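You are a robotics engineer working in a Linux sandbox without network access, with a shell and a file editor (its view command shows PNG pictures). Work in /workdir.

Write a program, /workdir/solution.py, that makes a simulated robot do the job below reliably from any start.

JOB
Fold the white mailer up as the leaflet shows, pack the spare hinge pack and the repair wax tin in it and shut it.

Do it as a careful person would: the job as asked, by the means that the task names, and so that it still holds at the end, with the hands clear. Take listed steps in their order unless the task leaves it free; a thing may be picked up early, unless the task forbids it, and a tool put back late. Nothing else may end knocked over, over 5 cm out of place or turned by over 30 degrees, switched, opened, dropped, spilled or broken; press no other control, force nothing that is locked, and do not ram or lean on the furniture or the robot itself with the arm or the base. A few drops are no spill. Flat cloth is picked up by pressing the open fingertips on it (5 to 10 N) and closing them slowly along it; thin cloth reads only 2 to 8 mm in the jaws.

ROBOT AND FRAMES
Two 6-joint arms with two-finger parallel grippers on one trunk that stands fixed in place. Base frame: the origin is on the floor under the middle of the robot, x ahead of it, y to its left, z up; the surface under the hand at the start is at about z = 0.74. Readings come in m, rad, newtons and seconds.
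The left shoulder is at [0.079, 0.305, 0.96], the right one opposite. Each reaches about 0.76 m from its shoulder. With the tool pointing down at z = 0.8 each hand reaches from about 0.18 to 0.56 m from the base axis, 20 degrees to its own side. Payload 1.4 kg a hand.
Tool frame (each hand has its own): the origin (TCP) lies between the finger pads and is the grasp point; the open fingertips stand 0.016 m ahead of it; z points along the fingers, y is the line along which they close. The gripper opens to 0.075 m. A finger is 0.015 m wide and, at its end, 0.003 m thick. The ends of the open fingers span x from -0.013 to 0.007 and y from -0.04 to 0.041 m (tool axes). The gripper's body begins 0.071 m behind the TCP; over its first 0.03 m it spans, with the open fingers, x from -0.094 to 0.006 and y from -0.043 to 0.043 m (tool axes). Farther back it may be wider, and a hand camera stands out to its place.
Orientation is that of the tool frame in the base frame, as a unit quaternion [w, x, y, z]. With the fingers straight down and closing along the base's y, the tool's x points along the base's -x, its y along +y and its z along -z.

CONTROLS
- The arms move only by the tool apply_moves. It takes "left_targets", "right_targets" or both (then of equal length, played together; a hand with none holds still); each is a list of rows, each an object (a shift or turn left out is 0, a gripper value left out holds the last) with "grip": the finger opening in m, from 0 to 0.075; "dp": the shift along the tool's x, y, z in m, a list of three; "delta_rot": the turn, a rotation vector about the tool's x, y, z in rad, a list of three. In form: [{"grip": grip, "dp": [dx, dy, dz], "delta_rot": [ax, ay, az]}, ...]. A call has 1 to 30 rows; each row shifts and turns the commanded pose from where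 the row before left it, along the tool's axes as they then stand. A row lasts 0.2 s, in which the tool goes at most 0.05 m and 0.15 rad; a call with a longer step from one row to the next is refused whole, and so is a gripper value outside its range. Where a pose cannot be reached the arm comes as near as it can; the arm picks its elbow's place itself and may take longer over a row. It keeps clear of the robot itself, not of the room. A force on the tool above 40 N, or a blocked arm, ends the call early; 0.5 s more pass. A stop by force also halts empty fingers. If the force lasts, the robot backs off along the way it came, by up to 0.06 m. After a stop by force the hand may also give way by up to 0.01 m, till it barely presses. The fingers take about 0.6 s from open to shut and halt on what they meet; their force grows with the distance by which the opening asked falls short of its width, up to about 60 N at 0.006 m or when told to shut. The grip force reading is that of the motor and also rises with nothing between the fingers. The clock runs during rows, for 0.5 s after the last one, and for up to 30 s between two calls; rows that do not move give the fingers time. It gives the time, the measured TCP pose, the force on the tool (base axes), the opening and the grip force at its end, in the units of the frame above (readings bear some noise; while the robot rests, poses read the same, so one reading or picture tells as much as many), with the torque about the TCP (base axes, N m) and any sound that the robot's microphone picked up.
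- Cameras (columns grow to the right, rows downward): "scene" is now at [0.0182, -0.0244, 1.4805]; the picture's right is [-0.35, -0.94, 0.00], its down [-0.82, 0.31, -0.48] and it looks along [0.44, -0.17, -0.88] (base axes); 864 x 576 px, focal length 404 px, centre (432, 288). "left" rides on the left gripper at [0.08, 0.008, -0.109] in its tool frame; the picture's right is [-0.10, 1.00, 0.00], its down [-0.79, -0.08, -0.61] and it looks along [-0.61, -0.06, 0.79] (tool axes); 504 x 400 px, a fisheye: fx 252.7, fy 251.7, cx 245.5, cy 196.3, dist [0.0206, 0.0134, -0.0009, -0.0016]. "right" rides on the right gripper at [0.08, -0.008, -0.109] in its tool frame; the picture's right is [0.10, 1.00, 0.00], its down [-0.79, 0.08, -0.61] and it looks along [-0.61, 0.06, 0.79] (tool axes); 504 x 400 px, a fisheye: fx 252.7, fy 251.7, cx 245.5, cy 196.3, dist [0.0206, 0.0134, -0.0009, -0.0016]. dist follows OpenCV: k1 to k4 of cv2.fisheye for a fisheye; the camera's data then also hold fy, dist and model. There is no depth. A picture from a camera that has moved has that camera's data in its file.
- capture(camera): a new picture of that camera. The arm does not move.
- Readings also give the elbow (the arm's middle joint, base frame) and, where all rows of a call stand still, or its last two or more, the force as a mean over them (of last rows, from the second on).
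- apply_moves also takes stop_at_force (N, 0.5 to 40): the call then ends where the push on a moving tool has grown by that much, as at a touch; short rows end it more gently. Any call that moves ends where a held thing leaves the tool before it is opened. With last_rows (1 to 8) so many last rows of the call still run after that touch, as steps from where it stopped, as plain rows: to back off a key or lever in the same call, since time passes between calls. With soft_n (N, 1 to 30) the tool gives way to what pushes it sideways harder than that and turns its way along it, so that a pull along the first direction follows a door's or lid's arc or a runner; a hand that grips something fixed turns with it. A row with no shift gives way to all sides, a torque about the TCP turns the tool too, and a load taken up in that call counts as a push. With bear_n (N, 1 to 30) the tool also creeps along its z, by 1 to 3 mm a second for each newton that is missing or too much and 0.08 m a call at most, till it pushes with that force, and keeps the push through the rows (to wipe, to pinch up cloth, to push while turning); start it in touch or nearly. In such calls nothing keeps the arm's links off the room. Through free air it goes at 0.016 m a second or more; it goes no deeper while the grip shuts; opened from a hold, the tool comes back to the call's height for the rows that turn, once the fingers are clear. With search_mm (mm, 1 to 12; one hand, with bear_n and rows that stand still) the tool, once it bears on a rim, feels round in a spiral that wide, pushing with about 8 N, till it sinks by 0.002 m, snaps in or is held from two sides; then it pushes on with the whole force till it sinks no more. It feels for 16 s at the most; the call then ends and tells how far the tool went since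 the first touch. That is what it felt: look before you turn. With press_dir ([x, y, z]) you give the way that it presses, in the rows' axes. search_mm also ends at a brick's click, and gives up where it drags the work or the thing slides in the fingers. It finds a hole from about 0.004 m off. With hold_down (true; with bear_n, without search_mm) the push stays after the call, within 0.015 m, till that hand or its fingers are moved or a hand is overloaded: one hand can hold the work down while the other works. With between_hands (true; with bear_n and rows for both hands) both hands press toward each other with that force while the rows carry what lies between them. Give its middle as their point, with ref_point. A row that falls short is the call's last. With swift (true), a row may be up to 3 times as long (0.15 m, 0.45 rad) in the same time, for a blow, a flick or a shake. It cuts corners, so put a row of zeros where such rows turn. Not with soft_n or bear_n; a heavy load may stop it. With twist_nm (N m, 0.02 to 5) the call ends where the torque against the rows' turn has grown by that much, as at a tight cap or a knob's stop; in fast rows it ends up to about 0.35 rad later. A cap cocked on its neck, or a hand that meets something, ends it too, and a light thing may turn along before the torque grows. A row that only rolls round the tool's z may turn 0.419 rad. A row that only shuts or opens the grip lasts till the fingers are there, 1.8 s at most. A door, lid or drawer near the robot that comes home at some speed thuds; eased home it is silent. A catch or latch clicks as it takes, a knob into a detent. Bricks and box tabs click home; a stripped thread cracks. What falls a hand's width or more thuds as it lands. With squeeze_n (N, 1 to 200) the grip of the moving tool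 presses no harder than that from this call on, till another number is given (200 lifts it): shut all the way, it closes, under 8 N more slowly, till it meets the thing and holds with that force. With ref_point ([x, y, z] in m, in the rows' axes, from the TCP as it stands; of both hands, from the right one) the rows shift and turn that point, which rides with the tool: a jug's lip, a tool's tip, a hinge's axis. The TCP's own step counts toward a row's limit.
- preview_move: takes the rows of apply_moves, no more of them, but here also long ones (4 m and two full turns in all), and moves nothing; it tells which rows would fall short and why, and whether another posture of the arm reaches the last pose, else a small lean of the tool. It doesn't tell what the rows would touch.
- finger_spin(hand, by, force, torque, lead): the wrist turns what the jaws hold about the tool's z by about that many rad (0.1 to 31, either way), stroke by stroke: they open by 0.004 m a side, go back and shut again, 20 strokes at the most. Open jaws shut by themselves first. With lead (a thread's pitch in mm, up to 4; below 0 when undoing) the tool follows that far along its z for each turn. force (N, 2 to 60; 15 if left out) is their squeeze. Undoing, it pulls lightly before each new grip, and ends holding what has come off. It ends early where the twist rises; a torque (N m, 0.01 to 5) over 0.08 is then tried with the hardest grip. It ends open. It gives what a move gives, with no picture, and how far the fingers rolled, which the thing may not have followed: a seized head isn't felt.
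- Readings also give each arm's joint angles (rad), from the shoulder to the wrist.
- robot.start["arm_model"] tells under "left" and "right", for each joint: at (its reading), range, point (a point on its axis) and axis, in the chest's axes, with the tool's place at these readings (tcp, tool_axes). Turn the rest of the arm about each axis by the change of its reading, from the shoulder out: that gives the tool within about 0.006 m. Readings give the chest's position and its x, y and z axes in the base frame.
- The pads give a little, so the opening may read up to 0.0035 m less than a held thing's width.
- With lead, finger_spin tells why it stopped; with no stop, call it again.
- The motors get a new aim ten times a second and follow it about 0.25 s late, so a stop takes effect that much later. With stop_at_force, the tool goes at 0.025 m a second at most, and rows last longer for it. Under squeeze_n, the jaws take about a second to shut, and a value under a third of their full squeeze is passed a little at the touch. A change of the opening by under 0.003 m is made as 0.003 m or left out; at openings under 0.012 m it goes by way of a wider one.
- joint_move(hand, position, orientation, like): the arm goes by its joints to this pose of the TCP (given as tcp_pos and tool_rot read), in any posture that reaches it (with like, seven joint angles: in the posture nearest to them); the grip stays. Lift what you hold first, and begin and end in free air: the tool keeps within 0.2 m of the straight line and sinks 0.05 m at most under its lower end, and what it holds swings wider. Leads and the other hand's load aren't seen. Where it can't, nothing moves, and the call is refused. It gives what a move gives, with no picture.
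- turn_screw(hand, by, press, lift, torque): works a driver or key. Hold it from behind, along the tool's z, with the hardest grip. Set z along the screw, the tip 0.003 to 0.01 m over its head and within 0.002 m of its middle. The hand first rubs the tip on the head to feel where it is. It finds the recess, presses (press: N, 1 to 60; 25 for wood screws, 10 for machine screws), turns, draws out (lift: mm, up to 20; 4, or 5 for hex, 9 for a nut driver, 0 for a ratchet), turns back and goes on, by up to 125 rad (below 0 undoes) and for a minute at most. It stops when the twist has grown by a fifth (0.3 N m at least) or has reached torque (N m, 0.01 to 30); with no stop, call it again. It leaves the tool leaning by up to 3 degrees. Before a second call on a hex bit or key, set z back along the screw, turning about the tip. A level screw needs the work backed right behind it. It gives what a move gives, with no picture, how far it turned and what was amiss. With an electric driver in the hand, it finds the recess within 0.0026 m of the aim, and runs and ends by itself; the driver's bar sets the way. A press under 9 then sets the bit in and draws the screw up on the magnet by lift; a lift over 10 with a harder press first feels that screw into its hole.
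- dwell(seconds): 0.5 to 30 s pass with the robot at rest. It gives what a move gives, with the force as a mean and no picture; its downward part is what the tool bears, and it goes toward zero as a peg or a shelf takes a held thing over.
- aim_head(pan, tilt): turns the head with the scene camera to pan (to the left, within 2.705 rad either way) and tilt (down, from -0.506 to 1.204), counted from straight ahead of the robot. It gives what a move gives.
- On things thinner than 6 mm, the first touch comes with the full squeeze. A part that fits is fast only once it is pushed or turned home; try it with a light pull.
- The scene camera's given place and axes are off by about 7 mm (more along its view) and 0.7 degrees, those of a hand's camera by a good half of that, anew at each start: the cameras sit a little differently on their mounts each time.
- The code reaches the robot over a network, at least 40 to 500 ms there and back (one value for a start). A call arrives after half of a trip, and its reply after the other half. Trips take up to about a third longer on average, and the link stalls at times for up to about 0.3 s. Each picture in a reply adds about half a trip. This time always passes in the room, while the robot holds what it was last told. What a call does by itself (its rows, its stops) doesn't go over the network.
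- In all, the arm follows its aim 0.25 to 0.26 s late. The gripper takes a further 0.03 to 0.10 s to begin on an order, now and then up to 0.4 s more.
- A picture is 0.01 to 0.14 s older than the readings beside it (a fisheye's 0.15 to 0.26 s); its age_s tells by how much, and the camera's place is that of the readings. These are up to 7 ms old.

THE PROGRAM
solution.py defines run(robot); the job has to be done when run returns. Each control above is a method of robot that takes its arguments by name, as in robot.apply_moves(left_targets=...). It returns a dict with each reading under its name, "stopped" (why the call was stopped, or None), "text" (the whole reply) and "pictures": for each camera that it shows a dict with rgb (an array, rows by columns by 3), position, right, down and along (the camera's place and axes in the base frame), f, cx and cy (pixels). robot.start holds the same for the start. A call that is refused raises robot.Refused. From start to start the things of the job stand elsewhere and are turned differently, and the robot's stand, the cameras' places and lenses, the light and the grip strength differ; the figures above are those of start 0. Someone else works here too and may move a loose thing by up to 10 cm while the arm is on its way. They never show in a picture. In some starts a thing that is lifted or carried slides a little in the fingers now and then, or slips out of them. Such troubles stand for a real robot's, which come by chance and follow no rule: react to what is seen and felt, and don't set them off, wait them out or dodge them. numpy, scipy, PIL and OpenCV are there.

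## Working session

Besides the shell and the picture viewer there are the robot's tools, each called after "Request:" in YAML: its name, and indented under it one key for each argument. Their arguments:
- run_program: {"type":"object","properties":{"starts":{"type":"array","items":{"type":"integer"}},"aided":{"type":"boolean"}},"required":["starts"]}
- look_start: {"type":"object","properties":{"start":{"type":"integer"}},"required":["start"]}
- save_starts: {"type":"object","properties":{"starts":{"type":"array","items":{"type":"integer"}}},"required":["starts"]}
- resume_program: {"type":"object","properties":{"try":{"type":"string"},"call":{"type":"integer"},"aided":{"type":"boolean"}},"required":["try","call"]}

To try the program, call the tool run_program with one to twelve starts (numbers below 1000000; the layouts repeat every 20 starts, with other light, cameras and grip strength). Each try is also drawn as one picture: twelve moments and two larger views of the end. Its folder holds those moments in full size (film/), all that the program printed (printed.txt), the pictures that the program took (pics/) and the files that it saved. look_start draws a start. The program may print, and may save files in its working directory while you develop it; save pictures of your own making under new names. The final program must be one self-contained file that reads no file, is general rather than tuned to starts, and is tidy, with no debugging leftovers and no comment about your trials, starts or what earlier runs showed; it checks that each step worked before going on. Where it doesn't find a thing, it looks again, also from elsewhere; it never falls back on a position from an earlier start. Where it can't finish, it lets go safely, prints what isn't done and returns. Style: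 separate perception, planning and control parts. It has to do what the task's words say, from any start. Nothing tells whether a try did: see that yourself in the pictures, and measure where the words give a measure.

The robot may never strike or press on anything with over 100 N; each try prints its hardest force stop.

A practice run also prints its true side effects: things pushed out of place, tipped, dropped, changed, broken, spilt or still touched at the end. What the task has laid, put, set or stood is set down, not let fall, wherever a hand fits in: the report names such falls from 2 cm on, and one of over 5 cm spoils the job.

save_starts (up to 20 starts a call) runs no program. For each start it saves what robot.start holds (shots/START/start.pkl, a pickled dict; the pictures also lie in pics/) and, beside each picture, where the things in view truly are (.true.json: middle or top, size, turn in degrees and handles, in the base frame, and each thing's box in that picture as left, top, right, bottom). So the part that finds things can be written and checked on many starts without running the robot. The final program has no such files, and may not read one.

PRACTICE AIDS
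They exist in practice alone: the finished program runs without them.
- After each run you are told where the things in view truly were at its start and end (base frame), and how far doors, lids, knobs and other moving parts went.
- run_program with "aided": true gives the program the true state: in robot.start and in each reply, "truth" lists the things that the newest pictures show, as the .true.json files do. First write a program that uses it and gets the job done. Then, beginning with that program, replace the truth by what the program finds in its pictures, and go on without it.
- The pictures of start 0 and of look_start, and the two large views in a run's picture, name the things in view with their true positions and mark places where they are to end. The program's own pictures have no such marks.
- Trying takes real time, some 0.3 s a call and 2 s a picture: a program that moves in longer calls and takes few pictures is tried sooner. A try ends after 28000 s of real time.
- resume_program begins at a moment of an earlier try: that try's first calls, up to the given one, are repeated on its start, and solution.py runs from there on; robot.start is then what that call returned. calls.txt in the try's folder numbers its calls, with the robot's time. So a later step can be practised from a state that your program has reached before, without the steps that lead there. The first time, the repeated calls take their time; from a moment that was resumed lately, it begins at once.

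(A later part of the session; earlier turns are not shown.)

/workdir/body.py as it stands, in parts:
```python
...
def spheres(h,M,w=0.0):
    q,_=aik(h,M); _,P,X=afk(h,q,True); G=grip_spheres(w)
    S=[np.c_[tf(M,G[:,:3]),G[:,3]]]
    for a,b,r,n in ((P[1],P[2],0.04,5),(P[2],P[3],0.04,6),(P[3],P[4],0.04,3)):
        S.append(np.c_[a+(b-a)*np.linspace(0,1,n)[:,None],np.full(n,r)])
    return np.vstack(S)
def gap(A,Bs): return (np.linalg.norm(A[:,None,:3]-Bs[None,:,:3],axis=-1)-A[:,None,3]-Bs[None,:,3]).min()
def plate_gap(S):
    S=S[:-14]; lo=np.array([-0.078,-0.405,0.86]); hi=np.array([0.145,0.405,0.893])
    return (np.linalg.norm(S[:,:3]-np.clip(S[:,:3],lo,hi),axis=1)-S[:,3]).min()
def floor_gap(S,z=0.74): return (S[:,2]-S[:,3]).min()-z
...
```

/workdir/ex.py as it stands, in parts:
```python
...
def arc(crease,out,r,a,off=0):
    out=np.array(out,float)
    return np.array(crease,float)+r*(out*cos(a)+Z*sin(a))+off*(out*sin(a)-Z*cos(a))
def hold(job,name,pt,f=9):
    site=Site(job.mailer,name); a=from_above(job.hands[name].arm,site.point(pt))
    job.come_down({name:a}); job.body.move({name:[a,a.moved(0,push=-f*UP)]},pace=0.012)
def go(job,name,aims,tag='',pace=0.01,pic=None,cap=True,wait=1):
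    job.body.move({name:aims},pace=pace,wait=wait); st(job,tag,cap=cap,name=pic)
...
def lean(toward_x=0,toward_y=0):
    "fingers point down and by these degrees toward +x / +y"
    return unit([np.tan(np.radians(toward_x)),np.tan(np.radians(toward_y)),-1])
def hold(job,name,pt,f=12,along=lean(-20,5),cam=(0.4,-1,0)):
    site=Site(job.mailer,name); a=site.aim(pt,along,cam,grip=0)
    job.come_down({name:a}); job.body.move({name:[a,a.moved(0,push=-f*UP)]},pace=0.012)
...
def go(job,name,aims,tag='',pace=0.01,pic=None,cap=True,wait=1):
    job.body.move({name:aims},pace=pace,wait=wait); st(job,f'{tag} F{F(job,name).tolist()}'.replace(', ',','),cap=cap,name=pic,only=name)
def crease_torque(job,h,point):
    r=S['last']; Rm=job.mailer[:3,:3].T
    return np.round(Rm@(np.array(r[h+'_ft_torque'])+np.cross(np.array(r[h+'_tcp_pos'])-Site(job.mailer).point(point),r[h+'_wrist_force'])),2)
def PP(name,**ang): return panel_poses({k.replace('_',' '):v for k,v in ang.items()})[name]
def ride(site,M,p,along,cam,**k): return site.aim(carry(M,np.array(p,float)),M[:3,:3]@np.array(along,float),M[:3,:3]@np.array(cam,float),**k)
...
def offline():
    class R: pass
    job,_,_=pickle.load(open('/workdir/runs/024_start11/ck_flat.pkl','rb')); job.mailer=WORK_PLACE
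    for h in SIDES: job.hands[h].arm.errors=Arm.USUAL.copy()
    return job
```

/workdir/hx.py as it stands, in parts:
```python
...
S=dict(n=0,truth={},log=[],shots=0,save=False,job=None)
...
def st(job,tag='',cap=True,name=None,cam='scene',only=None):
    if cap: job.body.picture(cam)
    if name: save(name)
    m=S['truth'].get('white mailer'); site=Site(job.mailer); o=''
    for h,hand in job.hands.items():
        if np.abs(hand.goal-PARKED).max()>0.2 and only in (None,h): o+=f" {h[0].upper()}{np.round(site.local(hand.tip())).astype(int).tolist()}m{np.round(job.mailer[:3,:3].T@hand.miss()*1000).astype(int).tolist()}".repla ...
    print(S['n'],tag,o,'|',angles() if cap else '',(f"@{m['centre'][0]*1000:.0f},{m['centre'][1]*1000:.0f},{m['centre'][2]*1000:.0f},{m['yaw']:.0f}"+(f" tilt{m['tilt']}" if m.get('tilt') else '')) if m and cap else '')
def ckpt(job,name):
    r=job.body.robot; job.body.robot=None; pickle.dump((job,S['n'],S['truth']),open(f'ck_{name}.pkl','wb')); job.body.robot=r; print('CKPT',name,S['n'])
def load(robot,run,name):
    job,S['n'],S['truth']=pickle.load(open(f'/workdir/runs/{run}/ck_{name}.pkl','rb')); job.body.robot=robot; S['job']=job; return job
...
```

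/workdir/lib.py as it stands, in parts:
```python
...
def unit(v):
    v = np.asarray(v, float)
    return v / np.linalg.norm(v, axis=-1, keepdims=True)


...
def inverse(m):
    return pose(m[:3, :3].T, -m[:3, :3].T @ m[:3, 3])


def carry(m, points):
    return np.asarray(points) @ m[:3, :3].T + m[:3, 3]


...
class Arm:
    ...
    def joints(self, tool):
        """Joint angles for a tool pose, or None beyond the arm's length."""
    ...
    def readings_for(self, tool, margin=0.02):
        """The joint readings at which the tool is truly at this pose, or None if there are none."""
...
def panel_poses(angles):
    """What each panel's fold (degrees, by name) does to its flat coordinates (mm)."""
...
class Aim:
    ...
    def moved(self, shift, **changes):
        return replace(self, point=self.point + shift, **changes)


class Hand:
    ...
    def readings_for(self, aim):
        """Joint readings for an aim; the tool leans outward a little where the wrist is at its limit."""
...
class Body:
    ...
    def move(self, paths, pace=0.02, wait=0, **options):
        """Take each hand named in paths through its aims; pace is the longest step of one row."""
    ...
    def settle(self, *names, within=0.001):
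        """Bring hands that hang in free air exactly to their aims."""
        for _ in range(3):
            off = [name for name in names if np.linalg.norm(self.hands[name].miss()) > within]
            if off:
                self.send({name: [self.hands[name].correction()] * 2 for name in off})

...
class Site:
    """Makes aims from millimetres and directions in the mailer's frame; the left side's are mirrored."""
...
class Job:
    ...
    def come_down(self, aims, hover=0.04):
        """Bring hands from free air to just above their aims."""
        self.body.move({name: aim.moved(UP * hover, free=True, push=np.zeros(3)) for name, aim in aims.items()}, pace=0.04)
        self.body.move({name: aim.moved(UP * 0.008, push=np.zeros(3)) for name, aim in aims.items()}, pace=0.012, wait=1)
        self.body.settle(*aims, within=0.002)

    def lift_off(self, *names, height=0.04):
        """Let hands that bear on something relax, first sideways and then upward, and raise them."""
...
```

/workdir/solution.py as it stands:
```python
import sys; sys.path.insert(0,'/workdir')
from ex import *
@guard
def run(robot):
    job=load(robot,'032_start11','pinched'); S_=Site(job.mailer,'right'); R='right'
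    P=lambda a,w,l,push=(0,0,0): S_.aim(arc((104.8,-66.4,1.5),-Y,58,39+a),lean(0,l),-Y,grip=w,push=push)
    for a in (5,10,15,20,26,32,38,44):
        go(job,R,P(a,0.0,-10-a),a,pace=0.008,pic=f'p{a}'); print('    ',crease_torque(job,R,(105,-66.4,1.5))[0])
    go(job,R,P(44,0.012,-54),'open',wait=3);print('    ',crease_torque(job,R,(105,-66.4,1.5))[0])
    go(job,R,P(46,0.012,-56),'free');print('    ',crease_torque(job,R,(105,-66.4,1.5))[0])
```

```bash
cd /workdir && cat src/d_perception.py body.py mont.py last.sh; ls; ls runs | tail -5; ls runs/033_start11 runs/033_start11/film
```

```text
# ---------------------------------------------------------------- perception

class Picture:
    """A camera's picture with its lens; 'place' is the camera's pose."""

    def __init__(self, shot):
        self.rgb = np.asarray(shot["rgb"])
        self.place = pose(axes(shot["along"], shot["right"]), shot["position"])
        self.focal = np.array([shot["f"], shot.get("fy", shot["f"])])
        self.centre = np.array([shot["cx"], shot["cy"]])
        self.fisheye = shot["dist"] if shot.get("model") == "fisheye" else None
        # White card stands out best from wood and from its own brown cut edges in blue.
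        self.blue = gaussian_filter(self.rgb[..., 2].astype(float), 0.7) + 25

    def pixels(self, points, place=None):
        p = carry(inverse(self.place if place is None else place), points)
        if self.fisheye is None:
            return self.centre + self.focal * p[..., :2] / np.maximum(p[..., 2:], 1e-3)
        radius = np.linalg.norm(p[..., :2], axis=-1, keepdims=True) + 1e-12
        angle = np.arctan2(radius, p[..., 2:])
        bent = angle * np.polyval([*self.fisheye[::-1], 1], np.minimum(angle, 1.6) ** 2)
        return self.centre + self.focal * p[..., :2] * bent / radius

    def shows(self, pixels):
        inside = np.all((pixels > 4) & (pixels < np.array(self.blue.shape[::-1]) - 5), axis=-1)
        return inside if self.fisheye is None else inside & (np.linalg.norm(pixels - self.centre, axis=-1) < 265)

    def sample(self, pixels):
        return map_coordinates(self.blue, [pixels[..., 1], pixels[..., 0]], order=1, mode="nearest")

    def tint(self):
        """The light's colour, judged from the bright, nearly grey parts of the picture."""
        rgb = self.rgb[::3, ::3].reshape(-1, 3).astype(float) + 1
        grey = rgb[(rgb.min(axis=1) > 0.72 * rgb.max(axis=1)) & (rgb.max(axis=1) < 250) & (rgb.min(axis=1) > 70)]
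        return np.median(grey / grey.mean(axis=1, keepdims=True), axis=0) if len(grey) > 200 else np.ones(3)

    def from_above(self, xs, ys, height):
        """The picture as it would lie on a level plane; rows follow xs and columns ys."""
        x, y = np.meshgrid(xs, ys, indexing="ij")
        pixels = self.pixels(np.stack([x, y, np.full_like(x, height)], -1)).astype(np.float32)
        return cv2.remap(cv2.GaussianBlur(self.rgb, (0, 0), 0.6), pixels, None, cv2.INTER_LINEAR)


def edge_normals(pixels):
    """Outward unit normals of projected edges, and how many pixels a millimetre along them takes."""
    along = pixels[1] - pixels[0]
    normals = unit(along[:, ::-1] * [1, -1] + 1e-12)
    normals *= np.where(np.sum(normals * (pixels[2] - pixels[0]), axis=1) < 0, -1, 1)[:, None]
    return normals, np.linalg.norm(along, axis=1)


def nearest_steps(picture, pixels, normals, width):
    """How far along each normal the picture steps from bright to dark, and how surely."""
    offsets = np.arange(-3 * width - 2, 3 * width + 2.1, 0.5)
    level = picture.sample(pixels[:, None] + offsets[:, None] * normals[:, None])
    inner, outer, offsets = level[:, :-4], level[:, 4:], offsets[2:-2]
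    step = np.clip(np.log(inner / outer) - 0.08, 0, 0.5) * (inner - outer) / np.percentile(picture.blue[::4, ::4], 90)
    weight = np.abs(step) ** 1.5 * np.exp(-0.5 * (offsets / width) ** 2)
    total = weight.sum(axis=1)
    return weight @ offsets / (total + 1e-9), total / (total + 0.02) * picture.shows(pixels)


@dataclass
class Fit:
    values: np.ndarray
    information: np.ndarray
    matched: np.ndarray


def fit_edges(picture, project, spread, widths):
    """Find the values, near zero, for which project(values) lays a model's edges on the picture's."""
    values, prior = np.zeros(len(spread)), np.diag(np.asarray(spread, float) ** -2)
    for width in widths:
        pixels, moves = slopes(project, values)
        normals, scale = edge_normals(pixels)
        found, trust = nearest_steps(picture, pixels[0], normals, width)
        rows = np.einsum("ni,nij->nj", normals, moves[0])
        left = found
        for _ in range(4):
            weight = trust * np.minimum(1, scale / 0.8) / (1 + (left / (0.7 * width)) ** 2) / width ** 2
            information = rows.T @ (weight[:, None] * rows) + prior
            change = np.linalg.solve(information, rows.T @ (weight * found) - prior @ values)
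            left = found - rows @ change
        values = values + change
    return Fit(values, information, (trust > 0.3) & (np.abs(left) < 1))


def search_blank(picture):
    """Rough pose of the flat blank: the place and turn at which its outline meets the most edges."""
    cell, half = 0.004, 72
    xs, ys = np.arange(-0.15, 0.95, cell), np.arange(-0.75, 0.75, cell)
    level = np.log(picture.from_above(xs, ys, BENCH)[..., 2].astype(np.float32) + 25)
    gradient = np.dstack(np.gradient(gaussian_filter(level, 1.0)))
    gradient /= np.linalg.norm(gradient, axis=2, keepdims=True) + 0.03
    gradient = cv2.GaussianBlur(gradient, (0, 0), 1.0)
    best = (-np.inf, None)
    for yaw in np.radians(np.arange(0, 360, 2.5)):
        points = (OUTLINE - BLANK_MIDDLE) @ turn([0, 0, yaw]).T
        rows, columns = np.round(points[0, :, :2] / cell + half).astype(int).T
        template = np.zeros((2 * half + 1, 2 * half + 1, 2), np.float32)
        np.add.at(template, (rows, columns), unit(points[0] - points[2])[:, :2])
        _, score, _, (column, row) = cv2.minMaxLoc(cv2.matchTemplate(gradient, template, cv2.TM_CCORR))
        if score > best[0]:
            best = (score, on_bench(xs[row + half], ys[column + half], yaw) @ pose(place=-BLANK_MIDDLE))
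    return best[1]


def camera_over_blank(picture, guess, widths):
    """A camera's pose in the flat blank's frame, with the fit that gave it."""
    fit = fit_edges(picture, lambda v: picture.pixels(OUTLINE, guess @ nudge(v)), [0.015] * 3 + [0.08] * 3, widths)
    return guess @ nudge(fit.values), fit


def locate_blank(picture):
    """The flat blank's pose on the bench and the head camera's true pose, or None if it isn't seen."""
    rough = search_blank(picture)
    camera, fit = camera_over_blank(picture, inverse(rough) @ picture.place, (5, 3.5, 2.5, 1.5, 1, 1))
    if fit.matched.mean() < 0.5:
        return None
    middle = carry(picture.place @ inverse(camera), BLANK_MIDDLE)
    yaw = yaw_of(picture.place @ inverse(camera))
    blank = on_bench(*middle[:2], yaw) @ pose(place=-BLANK_MIDDLE)
    return blank, blank @ camera


@dataclass
class HandView:
    """A hand camera's picture of the flat blank, with the arm's state."""
    picture: Picture
    q: np.ndarray
    ways: np.ndarray


def calibrate_arm(arm, views, blank):
    """Set the arm's errors so that they explain where its camera truly was. Returns the views used."""
    def camera(view, errors):
        mount = inverse(arm.tool(view.q)) @ view.picture.place @ nudge(errors[12:])
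        return inverse(blank) @ arm.true_tool(view.q, view.ways, errors) @ mount

    floor = np.diag([5e-4] * 3 + [1.2e-3] * 3) ** 2
    prior = np.diag(Arm.SPREAD ** -2)
    for widths in ((14, 10, 7, 5, 3.5, 2.5, 1.5, 1), (4, 2.5, 1.5, 1, 1)):
        seen = [(view, *camera_over_blank(view.picture, camera(view, arm.errors), widths)) for view in views]
        seen = [(view, found, np.linalg.inv(0.1 * np.linalg.inv(fit.information) + floor))
                for view, found, fit in seen if fit.matched.sum() > 50]
        agreeing = 0
        for tolerance in (3000, 300, 60, 30):
            system, pull, agreeing = prior, prior @ (Arm.USUAL - arm.errors), 0
            for view, found, weight in seen:
                off, rows = slopes(lambda e: difference(found, camera(view, e)), arm.errors)
                cost = off @ weight @ off
                agreeing += cost < 60
                weight = weight / (1 + cost / tolerance)
                system, pull = system + rows.T @ weight @ rows, pull - rows.T @ weight @ off
            arm.errors = arm.errors + np.linalg.solve(system, pull)
    return agreeing


@dataclass
class Thing:
    """A thing to be packed: its size (m), its colour's channel and how much that stands out."""
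    name: str
    hand: str
    size: tuple
    channel: int
    contrast: float


PACK = Thing("spare hinge pack", "left", (0.100, 0.052, 0.021), 2, 0.15)
TIN = Thing("repair wax tin", "right", (0.052, 0.052, 0.019), 0, 0.42)


def find_thing(picture, thing, floor=BENCH, near=None):
    """Pose of the middle of the thing's underside, x along its length, or None if it isn't wholly seen."""
    cell = 0.001
    low, high = ((0.12, -0.75), (0.85, 0.75)) if near is None else (near[:2] - 0.16, near[:2] + 0.16)
    xs, ys = (np.arange(a, b, cell) for a, b in zip(low, high))
    colour = picture.from_above(xs, ys, floor + thing.size[2] / 2).astype(np.float32)
    level = np.log(colour / picture.tint() + 12)
    excess = level[..., thing.channel] - np.delete(level, thing.channel, axis=2).max(axis=2)
    mask = cv2.morphologyEx((excess > thing.contrast).astype(np.uint8), cv2.MORPH_OPEN, np.ones((3, 3)))
    # A label may cut the colour into pieces.
    count, blobs = cv2.connectedComponents(cv2.dilate(mask, np.ones((25, 25))))
    best = (0.05 * thing.contrast * np.prod(thing.size[:2]) / cell ** 2, None)
    for blob in range(1, count):
        inside = (blobs == blob) & (mask > 0)
        strength = np.clip(excess[inside] - 1.3 * thing.contrast, 0, None).sum()
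        (column, row), (a, b), angle = cv2.minAreaRect(cv2.findNonZero(inside.astype(np.uint8)))
        spare = np.array([max(a, b), min(a, b)]) * cell - thing.size[:2]
        if strength > best[0] and np.all((spare > -0.008) & (spare < 0.035)):
            yaw = np.radians(90 - angle if a > b else -angle)
            best = strength, pose(turn([0, 0, yaw]), [xs[0] + row * cell, ys[0] + column * cell, floor])
    return best[1]


"""sphere model of the arm"""
from dev import *
def grip_spheres(w=0.0):
    S=[]
    for s in (-1,1):
        for z,xs,r,y in ((12,(-3,),4,2),(2,(-3,),5,3),(-10,(-2,-13),6,4),(-22,(-3,-16,-28),8,5),(-36,(-5,-22,-40),10,8),(-52,(-7,-30,-62),12,13)):
            S+=[(x,s*(y+w*500),z,r) for x in xs]
    S+=[(x,y,-80,18) for x in (-78,-44,-10) for y in (-28,0,28)]
    S+=[(-44,0,z,31) for z in (-105,-130,-160)]
    S+=[(x,0,-127,12) for x in (0,25,50,70)]+[(94,0,-122,21)]
    return np.array(S,float)/1000
def spheres(h,M,w=0.0):
    q,_=aik(h,M); _,P,X=afk(h,q,True); G=grip_spheres(w)
    S=[np.c_[tf(M,G[:,:3]),G[:,3]]]
    for a,b,r,n in ((P[1],P[2],0.04,5),(P[2],P[3],0.04,6),(P[3],P[4],0.04,3)):
        S.append(np.c_[a+(b-a)*np.linspace(0,1,n)[:,None],np.full(n,r)])
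    return np.vstack(S)
def gap(A,Bs): return (np.linalg.norm(A[:,None,:3]-Bs[None,:,:3],axis=-1)-A[:,None,3]-Bs[None,:,3]).min()
def plate_gap(S):
    S=S[:-14]; lo=np.array([-0.078,-0.405,0.86]); hi=np.array([0.145,0.405,0.893])
    return (np.linalg.norm(S[:,:3]-np.clip(S[:,:3],lo,hi),axis=1)-S[:,3]).min()
def floor_gap(S,z=0.74): return (S[:,2]-S[:,3]).min()-z
CAM={h:T(np.linalg.svd(A)[0]@np.linalg.svd(A)[2],p) for h,A,p in (('left',np.array([[-0.10,1.00,0.00],[-0.79,-0.08,-0.61],[-0.61,-0.06,0.79]]).T,[0.08,0.008,-0.109]),('right',np.array([[0.10,1.00,0.00],[-0.79,0.08,-0.61],[-0.61,0.06,0.79]]).T,[0.08,-0.008,-0.109]))}
import sys, cv2, numpy as np, pickle
# usage: mont.py out cols scale files...   (file may be path:x0,y0,x1,y1)
out,cols,sc=sys.argv[1],int(sys.argv[2]),float(sys.argv[3]); ims=[]
for f in sys.argv[4:]:
    crop=None
    if ':' in f: f,c=f.split(':'); crop=list(map(int,c.split(',')))
    im=pickle.load(open(f,'rb'))['rgb'][:,:,::-1].copy() if f.endswith('.pkl') else cv2.imread(f)
    if crop: im=im[crop[1]:crop[3],crop[0]:crop[2]]
    im=cv2.resize(im,None,fx=sc,fy=sc,interpolation=cv2.INTER_CUBIC if sc>1 else cv2.INTER_AREA)
    cv2.putText(im,f.split('/')[-1][:-4],(3,13),0,0.45,(0,255,255),1); ims.append(im)
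H=max(i.shape[0] for i in ims); W=max(i.shape[1] for i in ims)
M=np.zeros((H*((len(ims)+cols-1)//cols),W*cols,3),np.uint8)
for k,i in enumerate(ims): M[k//cols*H:k//cols*H+i.shape[0],k%cols*W:k%cols*W+i.shape[1]]=i
cv2.imwrite(out,M)
ls -d /workdir/runs/*/ | sort | tail -${1:-1} | sed 's,/$,,'
__pycache__
body.py
build.sh
ctl.py
dev.py
dry.py
ex.py
fit.py
hx.py
last.sh
lib.py
mont.py
p.sh
pics
plot.py
runs
shots
solution.py
src
start0
tmp
029_start11
030_start11
031_start11
032_start11
033_start11
runs/033_start11:
calls.txt
film
film.png
p10.pkl
p15.pkl
p20.pkl
p26.pkl
p32.pkl
p38.pkl
p44.pkl
p5.pkl
pics
printed.txt
solution.py

runs/033_start11/film:
00_183s.png
01_193s.png
02_206s.png
03_219s.png
04_221s.png
05_223s.png
06_225s.png
07_227s.png
08_229s.png
09_233s.png
10_235s.png
11_235s.png
```

View /workdir/start0/pics/000_scene.png

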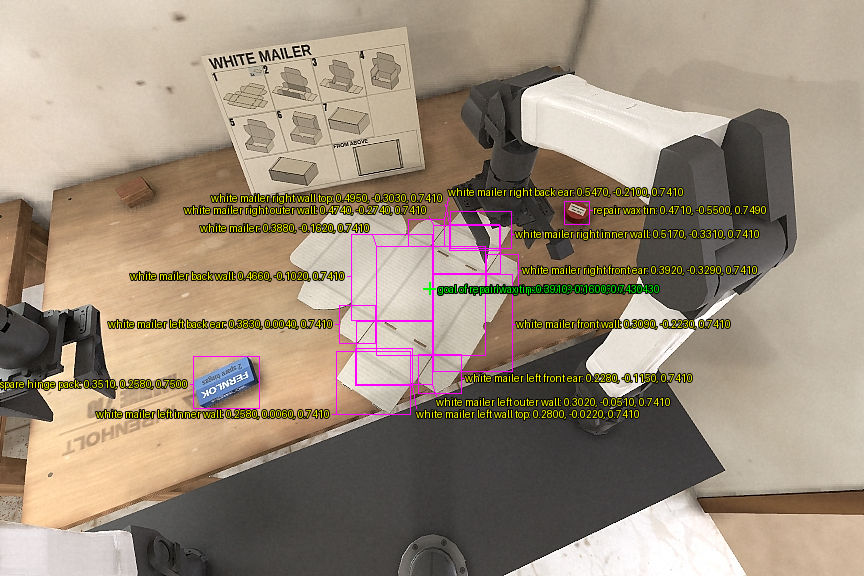

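```bash
cd /workdir && ls pics tmp | head -100; python mont.py tmp/a.png 1 4 start0/pics/000_scene.png:200,20,430,205
```

```text
pics:

tmp:
a.png
avg.npy
cal.pkl
carve.py
f1.py
f2.py
f3.py
f4.py
f5.py
f6.py
f7.py
f8.py
f9.py
geo.py
lay.py
leaf.png
log.pkl
m0.png
m12.png
m16.png
m4.png
m8.png
poses.pkl
poses2.pkl
s0.pkl
s1.pkl
s2.pkl
s3.pkl
t.py
views.py
```

View /workdir/tmp/a.png

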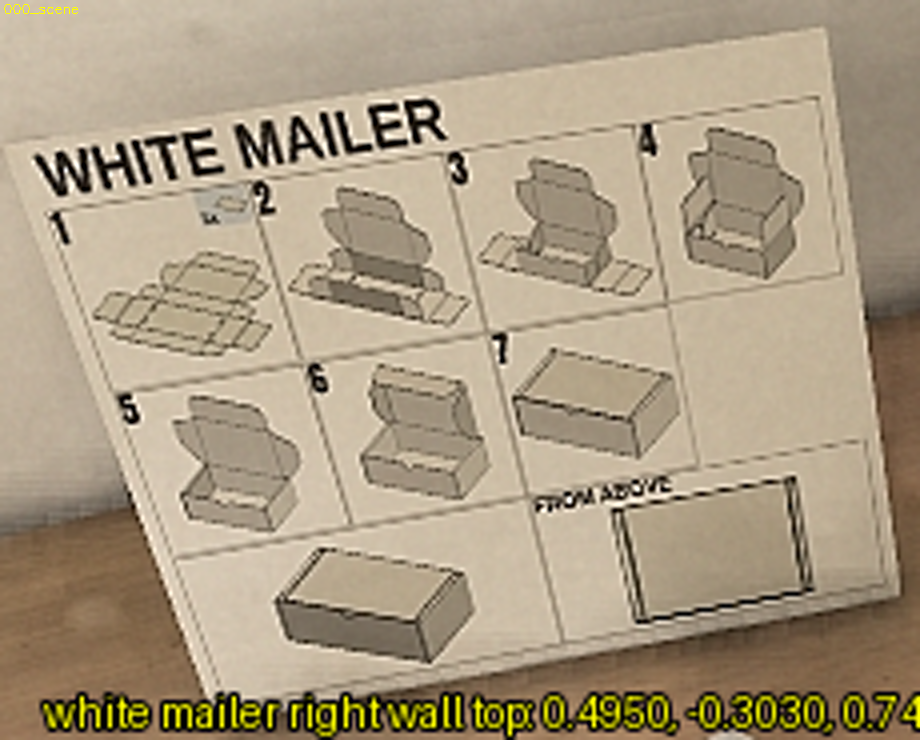

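View /workdir/runs/033_start11/film/09_233s.png

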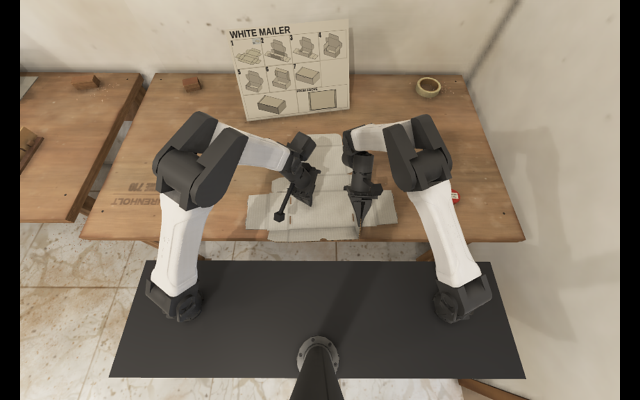

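```bash
cd /workdir && cat runs/031_start11/solution.py runs/032_start11/solution.py; cat >> ex.py <<'EOF'

def poly_dist(P,corners):
    "distance of points (n,3; panel flat mm) to the card"
    c=np.array(corners,float); a=c; b=np.roll(c,-1,0); d=b-a
    t=np.clip(((P[:,None,:2]-a)*d).sum(-1)/(d*d).sum(-1),0,1)
    e=np.linalg.norm(P[:,None,:2]-a-t[...,None]*d,axis=-1).min(1)
    inside=np.array([cv2.pointPolygonTest(c.astype(np.float32),(float(x),float(y)),False)>0 for x,y in P[:,:2]])
    e=np.where(inside,0,e); z=np.maximum(np.abs(P[:,2]-1.5)-1.5,0)
    return np.hypot(e,z)
ABB={n:(''.join(w[0] for w in n.split()) if ' ' in n else n[0].upper()) for n in PANELS}; ABB['base']='O'
def pgaps(mailer,Sp,ang,lim=12):
    P=carry(inverse(mailer),Sp[:,:3])*1000; o={}
    for n,M in panel_poses(ang).items():
        d=poly_dist(carry(inverse(M),P),PANELS[n].corners)-Sp[:,3]*1000
        if d.min()<lim: o[ABB[n]]=(int(round(d.min())),int(d.argmin()))
    return o
def chk2(job,h,items,other=None,tag='',lim=10):
    "items: (label, aim, angles)"
    print(tag)
    for lab,a,ang in items:
        q=job.hands[h].arm.readings_for(a.tool,0.0)
        if q is None:
            q=job.hands[h].arm.joints(a.tool); print('  ',lab,'--',None if q is None else np.round(q,2)); continue
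        Sp=body.spheres(h,a.tool,a.grip or 0); m=np.minimum(q-JOINT_LOW,JOINT_HIGH-q)
        g=pgaps(job.mailer,Sp,ang,lim)
        print('  ',lab,f"q{m.argmin()+1}:{m.min():.2f} p{body.plate_gap(Sp)*1000:.0f} f{body.floor_gap(Sp[Sp[:,3]>.0075])*1000:.0f}"+(f" g{body.gap(Sp,body.spheres(OTHER[h],other.tool,other.grip or 0))*1000:.0f}" if other else ''),' '.join(f'{k}{v[0]}#{v[1]%13 if v[1]<26 else v[1]}' for k,v in g.items()),np.round(q,1).tolist())
EOF
cat > tmp/t.py <<'EOF'
import sys; sys.path.insert(0,'/workdir')
from ex import *
job=offline(); R=Site(job.mailer,'right'); L=Site(job.mailer,'left')
def out(el,yy=0): return unit([-cos(el),np.tan(np.radians(yy)),-sin(el)])
for nm,f in (('A',lambda t:(out(np.interp(t,[30,90,165],[5,15,45])),-Y)),
             ('B',lambda t:(out(np.interp(t,[30,90,165],[5,15,45]),np.interp(t,[30,90,165],[20,0,0])),unit([0,-np.interp(t,[30,90,165],[0,.3,1]),np.interp(t,[30,90,165],[1,1,0])]))),):
    it=[]
    for t in (30,45,60,75,90,105,120,135,150,165):
        al,cam=f(t); it.append((t,R.aim(carry(PP('back',back=t),[75,275,-7]),al,cam),{'back':t}))
    chk2(job,'right',it,tag=nm)
for cam in (Y,-Y,Z):
  a=L.aim((100,-30,3),lean(-55,0),cam)
  chk2(job,'left',[(t,a,{'back':t}) for t in (135,145,155)],tag=f'hold {cam}')
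EOF
python tmp/t.py
```

```text
import sys; sys.path.insert(0,'/workdir')
from ex import *
@guard
def run(robot):
    job=load(robot,'024_start11','flat'); S_=Site(job.mailer,'right'); R='right'
    hold(job,'left',(30,20,3),18); st(job,'hold')
    c=(104.8,-98,1.5); out=X; N=6
    A=lambda p,push=(0,0,0),w=0.05,l=-7: S_.aim(p,lean(l,-10),-Y,push=push,grip=w,finger=X)
    first=A((172,-98,1)); job.come_down({R:first}); print(clear(job))
    job.body.move({R:first},pace=0.004,wait=1); job.body.settle(R)
    go(job,R,A((168,-98,1),(-N,0,0)),'in')
    for a in (5,10,15,20,30,45,60):
        d=out*cos(a)+Z*sin(a); t=-out*sin(a)+Z*cos(a)
        go(job,R,A(arc(c,out,63.3,a)-0.5*Z,-d*N*(1 if a<25 else 0.6 if a<50 else 0.2)+1*t),a,wait=0,pace=0.008)
        if S['truth']['right front ear']['now']<a-12: return
    go(job,R,A((125,-105,45),l=0),'up')
    go(job,R,A((107,-112,38),l=0),'90'); print(clear(job))
    P=lambda a,w,l,push=(0,0,0): S_.aim(arc((104.8,-66.4,1.5),-Y,58,39+a),lean(0,l),-Y,grip=w,push=push)
    job.hands[R].at=TIP.copy()
    go(job,R,A((106.5,-112,38),l=0,w=0.008),'near',pic='p0')
    go(job,R,P(0,0.0,-10),'pinch',wait=3); print(S['last']['right_gripper_force']); ckpt(job,'pinched')
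    for a in (8,16,25,35,50,65,80,90):
        go(job,R,P(a,0.0,-10-a/6),a,pace=0.008,pic=f'p{a}'); print('   ',clear(job))
import sys; sys.path.insert(0,'/workdir')
from ex import *
@guard
def run(robot):
    job=load(robot,'024_start11','flat'); S_=Site(job.mailer,'right'); R='right'
    hold(job,'left',(30,20,3),18); st(job,'hold')
    c=(104.8,-98,1.5); out=X; N=5
    A=lambda p,push=(0,0,0),w=0.07,l=-7: S_.aim(p,lean(l,-10),-Y,push=push,grip=w,finger=X)
    first=A((172,-98,1)); job.come_down({R:first})
    job.body.move({R:first},pace=0.004,wait=1); job.body.settle(R)
    path=[A((168,-98,1),(-N,0,0))]
    for a in (5,10,20,30,45,60,75):
        d=out*cos(a)+Z*sin(a); t=-out*sin(a)+Z*cos(a)
        path.append(A(arc(c,out,63.3,a)-0.5*Z,-d*N*(1 if a<25 else 0.6 if a<50 else 0.4)+1*t))
    go(job,R,path,'pried',pace=0.008)
    go(job,R,[A((125,-98,70)),A((150,-98,65)),A((173,-105,45))],'off')
    go(job,R,[A((173,-108,20),l=0)],'down')
    go(job,R,[A((150,-110,30),l=0,w=0.06),A((130,-112,38),l=0,w=0.04),A((106.5,-112,38),l=0,w=0.012)],'90'); print(clear(job))
    P=lambda a,w,l,push=(0,0,0): S_.aim(arc((104.8,-66.4,1.5),-Y,58,39+a),lean(0,l),-Y,grip=w,push=push)
    go(job,R,P(0,0.0,-10),'pinch',wait=3); print(S['last']['right_gripper_force']); ckpt(job,'pinched')
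    for a in (8,16,25,35,50,65,80,90,100,110):
        go(job,R,P(a,0.0,-10-a/6),a,pace=0.008,pic=f'p{a}')
A
   30 -- None
   45 q5:0.11 p312 f110 L9#2 T-1#1 [0.1, 1.3, 0.8, 0.5, 0.1, 0.6]
   60 q5:0.15 p274 f149 L10#2 T-1#1 [0.1, 1.0, 1.1, 0.5, 0.2, 0.5]
   75 q5:0.20 p233 f176 T0#1 [0.1, 0.8, 1.5, 0.5, 0.2, 0.4]
   90 q5:0.24 p189 f180 T2#1 [0.1, 0.6, 1.7, 0.4, 0.3, 0.4]
   105 q5:0.35 p147 f180 T3#1 [0.2, 0.4, 2.0, 0.4, 0.4, 0.4]
   120 q5:0.47 p106 f180 T3#0 [0.2, 0.2, 2.2, 0.4, 0.5, 0.4]
   135 q5:0.59 p65 f164 T3#0 [0.3, 0.1, 2.4, 0.2, 0.6, 0.5]
   150 q3:0.49 p26 f125 T4#0 [0.4, 0.1, 2.6, 0.1, 0.7, 0.5]
   165 q3:0.38 p-13 f79 T4#0 [0.4, 0.2, 2.7, -0.1, 0.9, 0.6]
B
   30 -- [ 0.11  1.28  1.51 -1.04  0.46  2.98]
   45 -- [ 0.1   1.05  1.68 -0.81  0.38  2.74]
   60 -- [ 0.09  0.84  1.8  -0.49  0.32  2.43]
   75 q6:0.01 p291 f126 L4#3 T-3#1 rw0#12 [0.1, 0.7, 1.9, -0.1, 0.3, 2.1]
   90 q5:0.24 p251 f140 L7#3 T-1#1 rw0#12 [0.1, 0.6, 1.9, 0.3, 0.3, 1.6]
   105 q5:0.34 p203 f148 T0#1 rw8#12 [0.1, 0.4, 2.1, 0.3, 0.4, 1.4]
   120 q5:0.45 p156 f148 T2#0 [0.2, 0.2, 2.3, 0.3, 0.5, 1.1]
   135 q5:0.57 p100 f141 T3#0 [0.2, 0.1, 2.4, 0.2, 0.6, 0.9]
   150 q3:0.48 p40 f122 T4#0 [0.3, 0.1, 2.6, 0.1, 0.7, 0.7]
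   165 q3:0.38 p-13 f79 T4#0 [0.4, 0.2, 2.7, -0.1, 0.9, 0.6]
hold [0. 1. 0.]
   135 -- [ 0.22  0.66  2.62 -0.44  0.65 -2.76]
   145 -- [ 0.22  0.66  2.62 -0.44  0.65 -2.76]
   155 -- [ 0.22  0.66  2.62 -0.44  0.65 -2.76]
hold [-0. -1. -0.]
   135 q5:0.59 p70 f13 O-3#0 lw-7#32 lbe-8#12 lo0#0 [0.2, 0.8, 2.3, -0.1, 0.6, 0.3]
   145 q5:0.59 p70 f13 O-3#0 lw-2#32 lbe-10#12 lo0#0 [0.2, 0.8, 2.3, -0.1, 0.6, 0.3]
   155 q5:0.59 p70 f13 O-3#0 lw-6#7 lbe-5#9 lo0#0 [0.2, 0.8, 2.3, -0.1, 0.6, 0.3]
hold [0. 0. 1.]
   135 q6:0.31 p148 f-21 O-2#0 lo-10#9 lt-1#12 li-15#26 [0.1, 0.8, 2.4, -0.2, 0.6, 1.8]
   145 q6:0.31 p148 f-21 O-2#0 lo-10#9 lt-1#12 li-15#26 [0.1, 0.8, 2.4, -0.2, 0.6, 1.8]
   155 q6:0.31 p148 f-21 O-2#0 lw2#7 lo-10#9 lt-1#12 li-15#26 [0.1, 0.8, 2.4, -0.2, 0.6, 1.8]
```

```bash
cd /workdir && cat > tmp/t.py <<'EOF'
import sys; sys.path.insert(0,'/workdir')
from ex import *
job=offline(); R=Site(job.mailer,'right'); L=Site(job.mailer,'left')
def out(el,yy=0): return unit([-cos(el),np.tan(np.radians(yy)),-sin(el)])
I=np.interp
for yy in (0,15):
    it=[]
    for t in (15,30,45,60,75,90,105,120,135,150,165):
        al=out(I(t,[30,90,165],[18,25,45]),I(t,[30,75],[yy,0])); 
        it.append((t,R.aim(carry(PP('back',back=t),[I(t,[15,30,60,165],[135,130,105,90]),I(t,[30,90,165],[222,210,190]),I(t,[30,60,120,165],[-15,-20,-12,-3])]),al,-Y),{'back':t}))
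    chk2(job,'right',it,tag=yy)
a=L.aim((60,-25,3),lean(-35,15),(0.3,-1,0))
chk2(job,'left',[(t,a,{'back':t}) for t in (100,110,120,130)],tag=f'hold')
a=L.aim((195,20,3),lean(-25,0),(0,-1,0))
chk2(job,'left',[(t,a,{'back':t}) for t in (90,110,130,150,165)],tag=f'hold')
for e,pre in ((45,15),(50,18),(55,15),(55,20)):
    it=[]
    for t in (0,20,40,60,70):
        ang={'back':t,'right back ear':e}
        it.append((t,ride(R,panel_poses(ang)['right back ear'],(135,108,1.5),(-cos(pre),-sin(pre),0),-Y),ang))
    chk2(job,'right',it,tag=(e,pre),other=L.aim((60,-25,3),lean(-35,15),(0.3,-1,0)))
EOF
python tmp/t.py
```

```text
0
   15 -- None
   30 -- None
   45 q5:0.30 p280 f84 rw-3#4 [0.0, 1.3, 0.8, 1.0, 0.3, 0.1]
   60 q5:0.34 p252 f111 rw-1#7 [0.1, 1.1, 1.1, 0.8, 0.4, 0.1]
   75 q5:0.37 p218 f132 rw3#7 [0.1, 0.9, 1.4, 0.7, 0.4, 0.2]
   90 q5:0.40 p182 f142 rw8#4 [0.1, 0.7, 1.6, 0.6, 0.4, 0.2]
   105 q5:0.47 p146 f144 rw9#2 [0.1, 0.6, 1.9, 0.5, 0.5, 0.2]
   120 q5:0.55 p111 f134 L9#0 rw8#0 [0.1, 0.5, 2.0, 0.4, 0.6, 0.3]
   135 q5:0.63 p78 f113 L6#0 rw6#0 [0.2, 0.4, 2.2, 0.3, 0.7, 0.3]
   150 q5:0.70 p52 f85 L3#0 rw3#0 [0.2, 0.4, 2.3, 0.2, 0.7, 0.3]
   165 q3:0.71 p40 f53 L0#0 rw2#0 [0.3, 0.5, 2.3, 0.0, 0.8, 0.4]
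15
   15 q5:0.35 p287 f10 rw-2#2 [-0.0, 1.2, 1.3, -0.0, 0.4, 0.6]
   30 q5:0.36 p270 f50 rw-5#2 [-0.0, 1.1, 1.4, -0.1, 0.4, 0.6]
   45 q5:0.35 p257 f84 rw-7#4 [0.0, 1.0, 1.4, 0.2, 0.4, 0.5]
   60 q5:0.36 p241 f112 rw-5#7 [0.0, 0.9, 1.4, 0.5, 0.4, 0.3]
   75 q5:0.37 p218 f132 rw3#7 [0.1, 0.9, 1.4, 0.7, 0.4, 0.2]
   90 q5:0.40 p182 f142 rw8#4 [0.1, 0.7, 1.6, 0.6, 0.4, 0.2]
   105 q5:0.47 p146 f144 rw9#2 [0.1, 0.6, 1.9, 0.5, 0.5, 0.2]
   120 q5:0.55 p111 f134 L9#0 rw8#0 [0.1, 0.5, 2.0, 0.4, 0.6, 0.3]
   135 q5:0.63 p78 f113 L6#0 rw6#0 [0.2, 0.4, 2.2, 0.3, 0.7, 0.3]
   150 q5:0.70 p52 f85 L3#0 rw3#0 [0.2, 0.4, 2.3, 0.2, 0.7, 0.3]
   165 q3:0.71 p40 f53 L0#0 rw2#0 [0.3, 0.5, 2.3, 0.0, 0.8, 0.4]
hold
   100 q3:0.67 p53 f23 O-2#0 L5#27 lw-1#28 [0.5, 0.5, 2.4, -0.3, 1.2, 0.4]
   110 q3:0.67 p53 f23 O-2#0 L-14#26 lw-17#28 [0.5, 0.5, 2.4, -0.3, 1.2, 0.4]
   120 q3:0.67 p53 f23 O-2#0 B6#12 L-8#12 lw-25#36 lbe7#12 [0.5, 0.5, 2.4, -0.3, 1.2, 0.4]
   130 q3:0.67 p53 f23 O-2#0 B6#12 L-13#29 lw-21#35 lbe7#12 [0.5, 0.5, 2.4, -0.3, 1.2, 0.4]
hold
   90 q4:1.07 p112 f27 li-1#0 [0.1, 0.7, 2.0, 0.5, 1.1, 0.1]
   110 q4:1.07 p112 f27 li-1#0 [0.1, 0.7, 2.0, 0.5, 1.1, 0.1]
   130 q4:1.07 p112 f27 li-1#0 [0.1, 0.7, 2.0, 0.5, 1.1, 0.1]
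   150 q4:1.07 p112 f27 li-1#0 [0.1, 0.7, 2.0, 0.5, 1.1, 0.1]
   165 q4:1.07 p112 f27 li-1#0 [0.1, 0.7, 2.0, 0.5, 1.1, 0.1]
(45, 15)
   0 q4:0.28 p239 f33 g221 rbe-4#0 [0.1, 1.3, 0.9, 1.3, 0.8, -0.1]
   20 q5:0.78 p194 f52 g214 rbe-4#1 [0.1, 0.9, 1.5, 0.6, 0.8, -0.1]
   40 q5:0.84 p159 f60 g208 rbe-4#0 [0.2, 0.6, 2.0, 0.1, 0.9, -0.1]
   60 q3:0.63 p145 f33 g202 rbe-4#2 [0.2, 0.5, 2.4, -0.6, 0.9, -0.1]
   70 q3:0.47 p149 f11 g201 rbe-4#1 ri8#42 [0.2, 0.5, 2.6, -0.9, 1.0, -0.1]
(50, 18)
   0 q4:0.13 p247 f35 g219 rbe-4#2 [0.1, 1.4, 0.7, 1.4, 0.9, -0.1]
   20 q4:0.82 p198 f56 g211 rbe-4#2 [0.2, 0.9, 1.5, 0.7, 0.9, -0.0]
   40 q5:0.94 p155 f64 g205 rbe-4#2 [0.2, 0.6, 2.0, 0.1, 1.0, -0.0]
   60 q3:0.64 p133 f47 g200 rbe-4#0 [0.2, 0.4, 2.4, -0.5, 1.1, -0.0]
   70 q3:0.47 p135 f23 g198 rbe-4#0 [0.3, 0.4, 2.6, -0.8, 1.1, -0.1]
(55, 15)
   0 q4:0.29 p239 f40 g216 rbe-4#1 [0.2, 1.2, 0.9, 1.2, 0.9, 0.0]
   20 q4:0.93 p187 f60 g209 rbe-4#1 [0.2, 0.8, 1.6, 0.6, 1.0, 0.0]
   40 q3:0.98 p144 f66 g202 rbe-4#0 [0.2, 0.5, 2.1, 0.0, 1.1, 0.1]
   60 q3:0.57 p124 f44 g196 rbe-4#0 [0.3, 0.4, 2.5, -0.6, 1.2, 0.0]
   70 q3:0.40 p128 f18 g195 rbe-4#0 [0.3, 0.4, 2.6, -1.0, 1.2, 0.0]
(55, 20)
   0 -- [ 0.17  1.47  0.44  1.55  0.94 -0.04]
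   20 q4:0.75 p199 f60 g209 rbe-4#1 [0.2, 0.9, 1.4, 0.8, 1.0, -0.0]
   40 q5:1.04 p152 f68 g202 rbe-4#0 [0.2, 0.6, 2.0, 0.2, 1.1, 0.0]
   60 q3:0.66 p123 f58 g194 rbe-4#2 [0.3, 0.4, 2.4, -0.4, 1.2, 0.0]
   70 q3:0.47 p122 f32 g191 rbe-4#0 [0.3, 0.4, 2.6, -0.7, 1.2, 0.0]
```

```bash
cd /workdir && cat > solution.py <<'EOF'
import sys; sys.path.insert(0,'/workdir')
from ex import *
I=np.interp
def out(el,yy=0): return unit([-cos(el),np.tan(np.radians(yy)),-sin(el)])
@guard
def run(robot):
    job=load(robot,'024_start11','flat'); S_=Site(job.mailer,'right'); R='right'
    hold(job,'left',(30,15,3),18); st(job,'hold')
    y0=92; c=(104.8,y0,1.5); N=5
    A=lambda p,push=(0,0,0),w=0.07,l=-10: S_.aim(p,lean(l,0),-Y,push=push,grip=w,finger=X)
    first=A((172,y0,1)); job.come_down({R:first})
    job.body.move({R:first},pace=0.004,wait=1); job.body.settle(R)
    path=[A((168,y0,1),(-N,0,0))]
    for a in (5,10,20,30,45,60,72):
        d=X*cos(a)+Z*sin(a); t=-X*sin(a)+Z*cos(a)
        path.append(A(arc(c,X,63.3,a)-0.5*Z,-d*N*(1 if a<25 else 0.6 if a<50 else 0.4)+1*t))
    go(job,R,path,'pried',pace=0.008)
    go(job,R,[A((127,y0,70)),A((155,y0,70)),A((185,y0,55))],'off')
    E=lambda t,x,w,e=50,pre=15: ride(S_,PP('right back ear',back=t,right_back_ear=e),(x,106,1.5),(-cos(pre),-sin(pre),0),-Y,grip=w)
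    go(job,R,[E(0,175,0.05,35)],'before',pic='b0')
    go(job,R,[E(0,150,0.04,38),E(0,135,0.03,42),E(0,133,0.012,50)],'around',pic='b1')
    go(job,R,E(0,133,0.0),'pinch',wait=3); print(S['last']['right_gripper_force'])
    for t in (15,30,45,60,68):
        go(job,R,E(t,133,0.0),t,pace=0.008,pic=f'p{t}'); print('    ',crease_torque(job,R,(105,66.4,1.5))[0])
    go(job,R,E(40,133,0.0),'back',pace=0.008)
    go(job,R,[E(38,133,0.02,45),E(35,180,0.04,36)],'open',pace=0.008,pic='o')
    ckpt(job,'back1')
    job.lift_off('left'); hold(job,'left',(195,20,3),20,along=lean(-25,0),cam=-Y); st(job,'hold')
    W=lambda t,dx=0: S_.aim(carry(PP('back',back=t),[I(t,[15,30,60,165],[135,130,105,90])+dx,I(t,[30,90,165],[222,210,190]),I(t,[30,60,120,165],[-15,-20,-12,-3])]),out(I(t,[30,90,165],[18,25,45]),I(t,[30,75],[15,0])),-Y,grip=0)
    go(job,R,[W(30,70).moved(0,free=True),W(20,50),W(20)],'under',pic='u')
    for t in (35,50,65,80,100,120,140,155,168):
        go(job,R,W(t),t,pace=0.012,pic=f's{t}')
    for t in (140,110,80):
        go(job,R,W(t),t,pace=0.012,pic=f'r{t}')
    go(job,R,W(70,80),'out',pace=0.012,pic='out'); ckpt(job,'back2')
EOF
```

```text
(no output)
```

Request:
resume_program:
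  try: "024_start11"
  call: 88
  aided: true

```text
start 11: the program ran to its end; ended at 298 s after 72 calls; force stops 0; side effects: spares box left inner is still touched; picture: runs/034_start11/film.png
truly, at the start (base frame, m): white mailer middle [0.395, 0.06, 0.741], turned -97.0 degrees; spare hinge pack middle [0.352, 0.373, 0.75], turned -128.0 degrees; white mailer inside top [0.399, 0.06, 0.743], turned -97.0 degrees; repair wax tin middle [0.491, -0.223, 0.749], turned -63.0 degrees; white mailer left front ear middle [0.315, 0.207, 0.741], turned to -0.0 degrees (shut 90.0, open 0.0); white mailer front wall middle [0.297, 0.073, 0.741], turned to 0.0 degrees (shut 90.0, open 0.0); white mailer left outer wall middle [0.413, 0.2, 0.741], turned to 0.0 degrees (shut 90.0, open 0.0); white mailer left wall top middle [0.418, 0.236, 0.741], turned to 0.0 degrees (shut 90.0, open 0.0); white mailer left inner wall middle [0.422, 0.271, 0.741], turned to 0.0 degrees (shut 90.0, open 0.0); white mailer left back ear middle [0.509, 0.181, 0.741], turned to 0.0 degrees (shut 90.0, open 0.0); white mailer right front ear middle [0.28, -0.061, 0.741], turned to -0.0 degrees (shut 90.0, open 0.0); white mailer back wall middle [0.493, 0.048, 0.741], turned to -0.0 degrees (shut 90.0, open 0.0); white mailer right outer wall middle [0.376, -0.079, 0.741], turned to 0.0 degrees (shut 90.0, open 0.0); white mailer right inner wall middle [0.367, -0.15, 0.741], turned to 0.0 degrees (shut 90.0, open 0.0); white mailer right wall top middle [0.372, -0.115, 0.741], turned to 0.0 degrees (shut 90.0, open 0.0); white mailer right back ear middle [0.474, -0.086, 0.741], turned to 0.0 degrees (shut 90.0, open 0.0)
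truly, at the end (base frame, m): white mailer middle [0.353, -0.007, 0.742], turned -91.0 degrees; spare hinge pack middle [0.416, 0.424, 0.75], turned -124.0 degrees; white mailer inside top [0.357, -0.007, 0.743], turned -91.0 degrees; repair wax tin middle [0.403, -0.443, 0.749], turned -94.0 degrees; white mailer left inner wall middle [0.356, 0.206, 0.741], turned to 0.3 degrees (shut 90.0, open 0.0); white mailer left wall top middle [0.355, 0.17, 0.741], turned to -0.3 degrees (shut 90.0, open 0.0); white mailer left outer wall middle [0.355, 0.134, 0.742], turned to -0.0 degrees (shut 90.0, open 0.0); white mailer left back ear middle [0.426, 0.127, 0.772], turned to -1.1 degrees (shut 90.0, open 0.0); white mailer right lid wing middle [0.408, -0.129, 0.87], turned to 1.5 degrees (shut 90.0, open 0.0); white mailer left front ear middle [0.257, 0.13, 0.742], turned to 1.4 degrees (shut 90.0, open 0.0); white mailer right back ear middle [0.422, -0.143, 0.772], turned to -1.1 degrees (shut 90.0, open 0.0); white mailer left lid wing middle [0.412, 0.114, 0.87], turned to 0.0 degrees (shut 90.0, open 0.0); white mailer right inner wall middle [0.349, -0.219, 0.743], turned to 1.3 degrees (shut 90.0, open 0.0); white mailer right wall top middle [0.35, -0.183, 0.742], turned to 1.3 degrees (shut 90.0, open 0.0); white mailer right outer wall middle [0.35, -0.148, 0.742], turned to 0.0 degrees (shut 90.0, open 0.0); white mailer lid middle [0.411, -0.008, 0.869], turned to 22.7 degrees (shut 90.0, open 0.0)
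truly, parts that move: white mailer left front ear turns from 90 (shut) to 0 (open) degrees: -0 at the start, -0 to 3.2 on the way, 1.4 at the end; white mailer front wall turns from 90 (shut) to 0 (open) degrees: 0 at the start, 0 to 0 on the way, 0 at the end; white mailer left outer wall turns from 90 (shut) to 0 (open) degrees: 0 at the start, 0 to 4 on the way, -0 at the end; white mailer left wall top turns from 90 (shut) to 0 (open) degrees: 0 at the start, -0.3 to 2.6 on the way, -0.3 at the end; white mailer left inner wall turns from 90 (shut) to 0 (open) degrees: 0 at the start, 0 to 1.8 on the way, 0.3 at the end; white mailer left back ear turns from 90 (shut) to 0 (open) degrees: 0 at the start, -11.4 to 0.2 on the way, -1.1 at the end; white mailer right front ear turns from 90 (shut) to 0 (open) degrees: -0 at the start, -0 to -0 on the way, 0 at the end; white mailer back wall turns from 90 (shut) to 0 (open) degrees: -0 at the start, -0 to 107.3 on the way, 82.3 at the end
```

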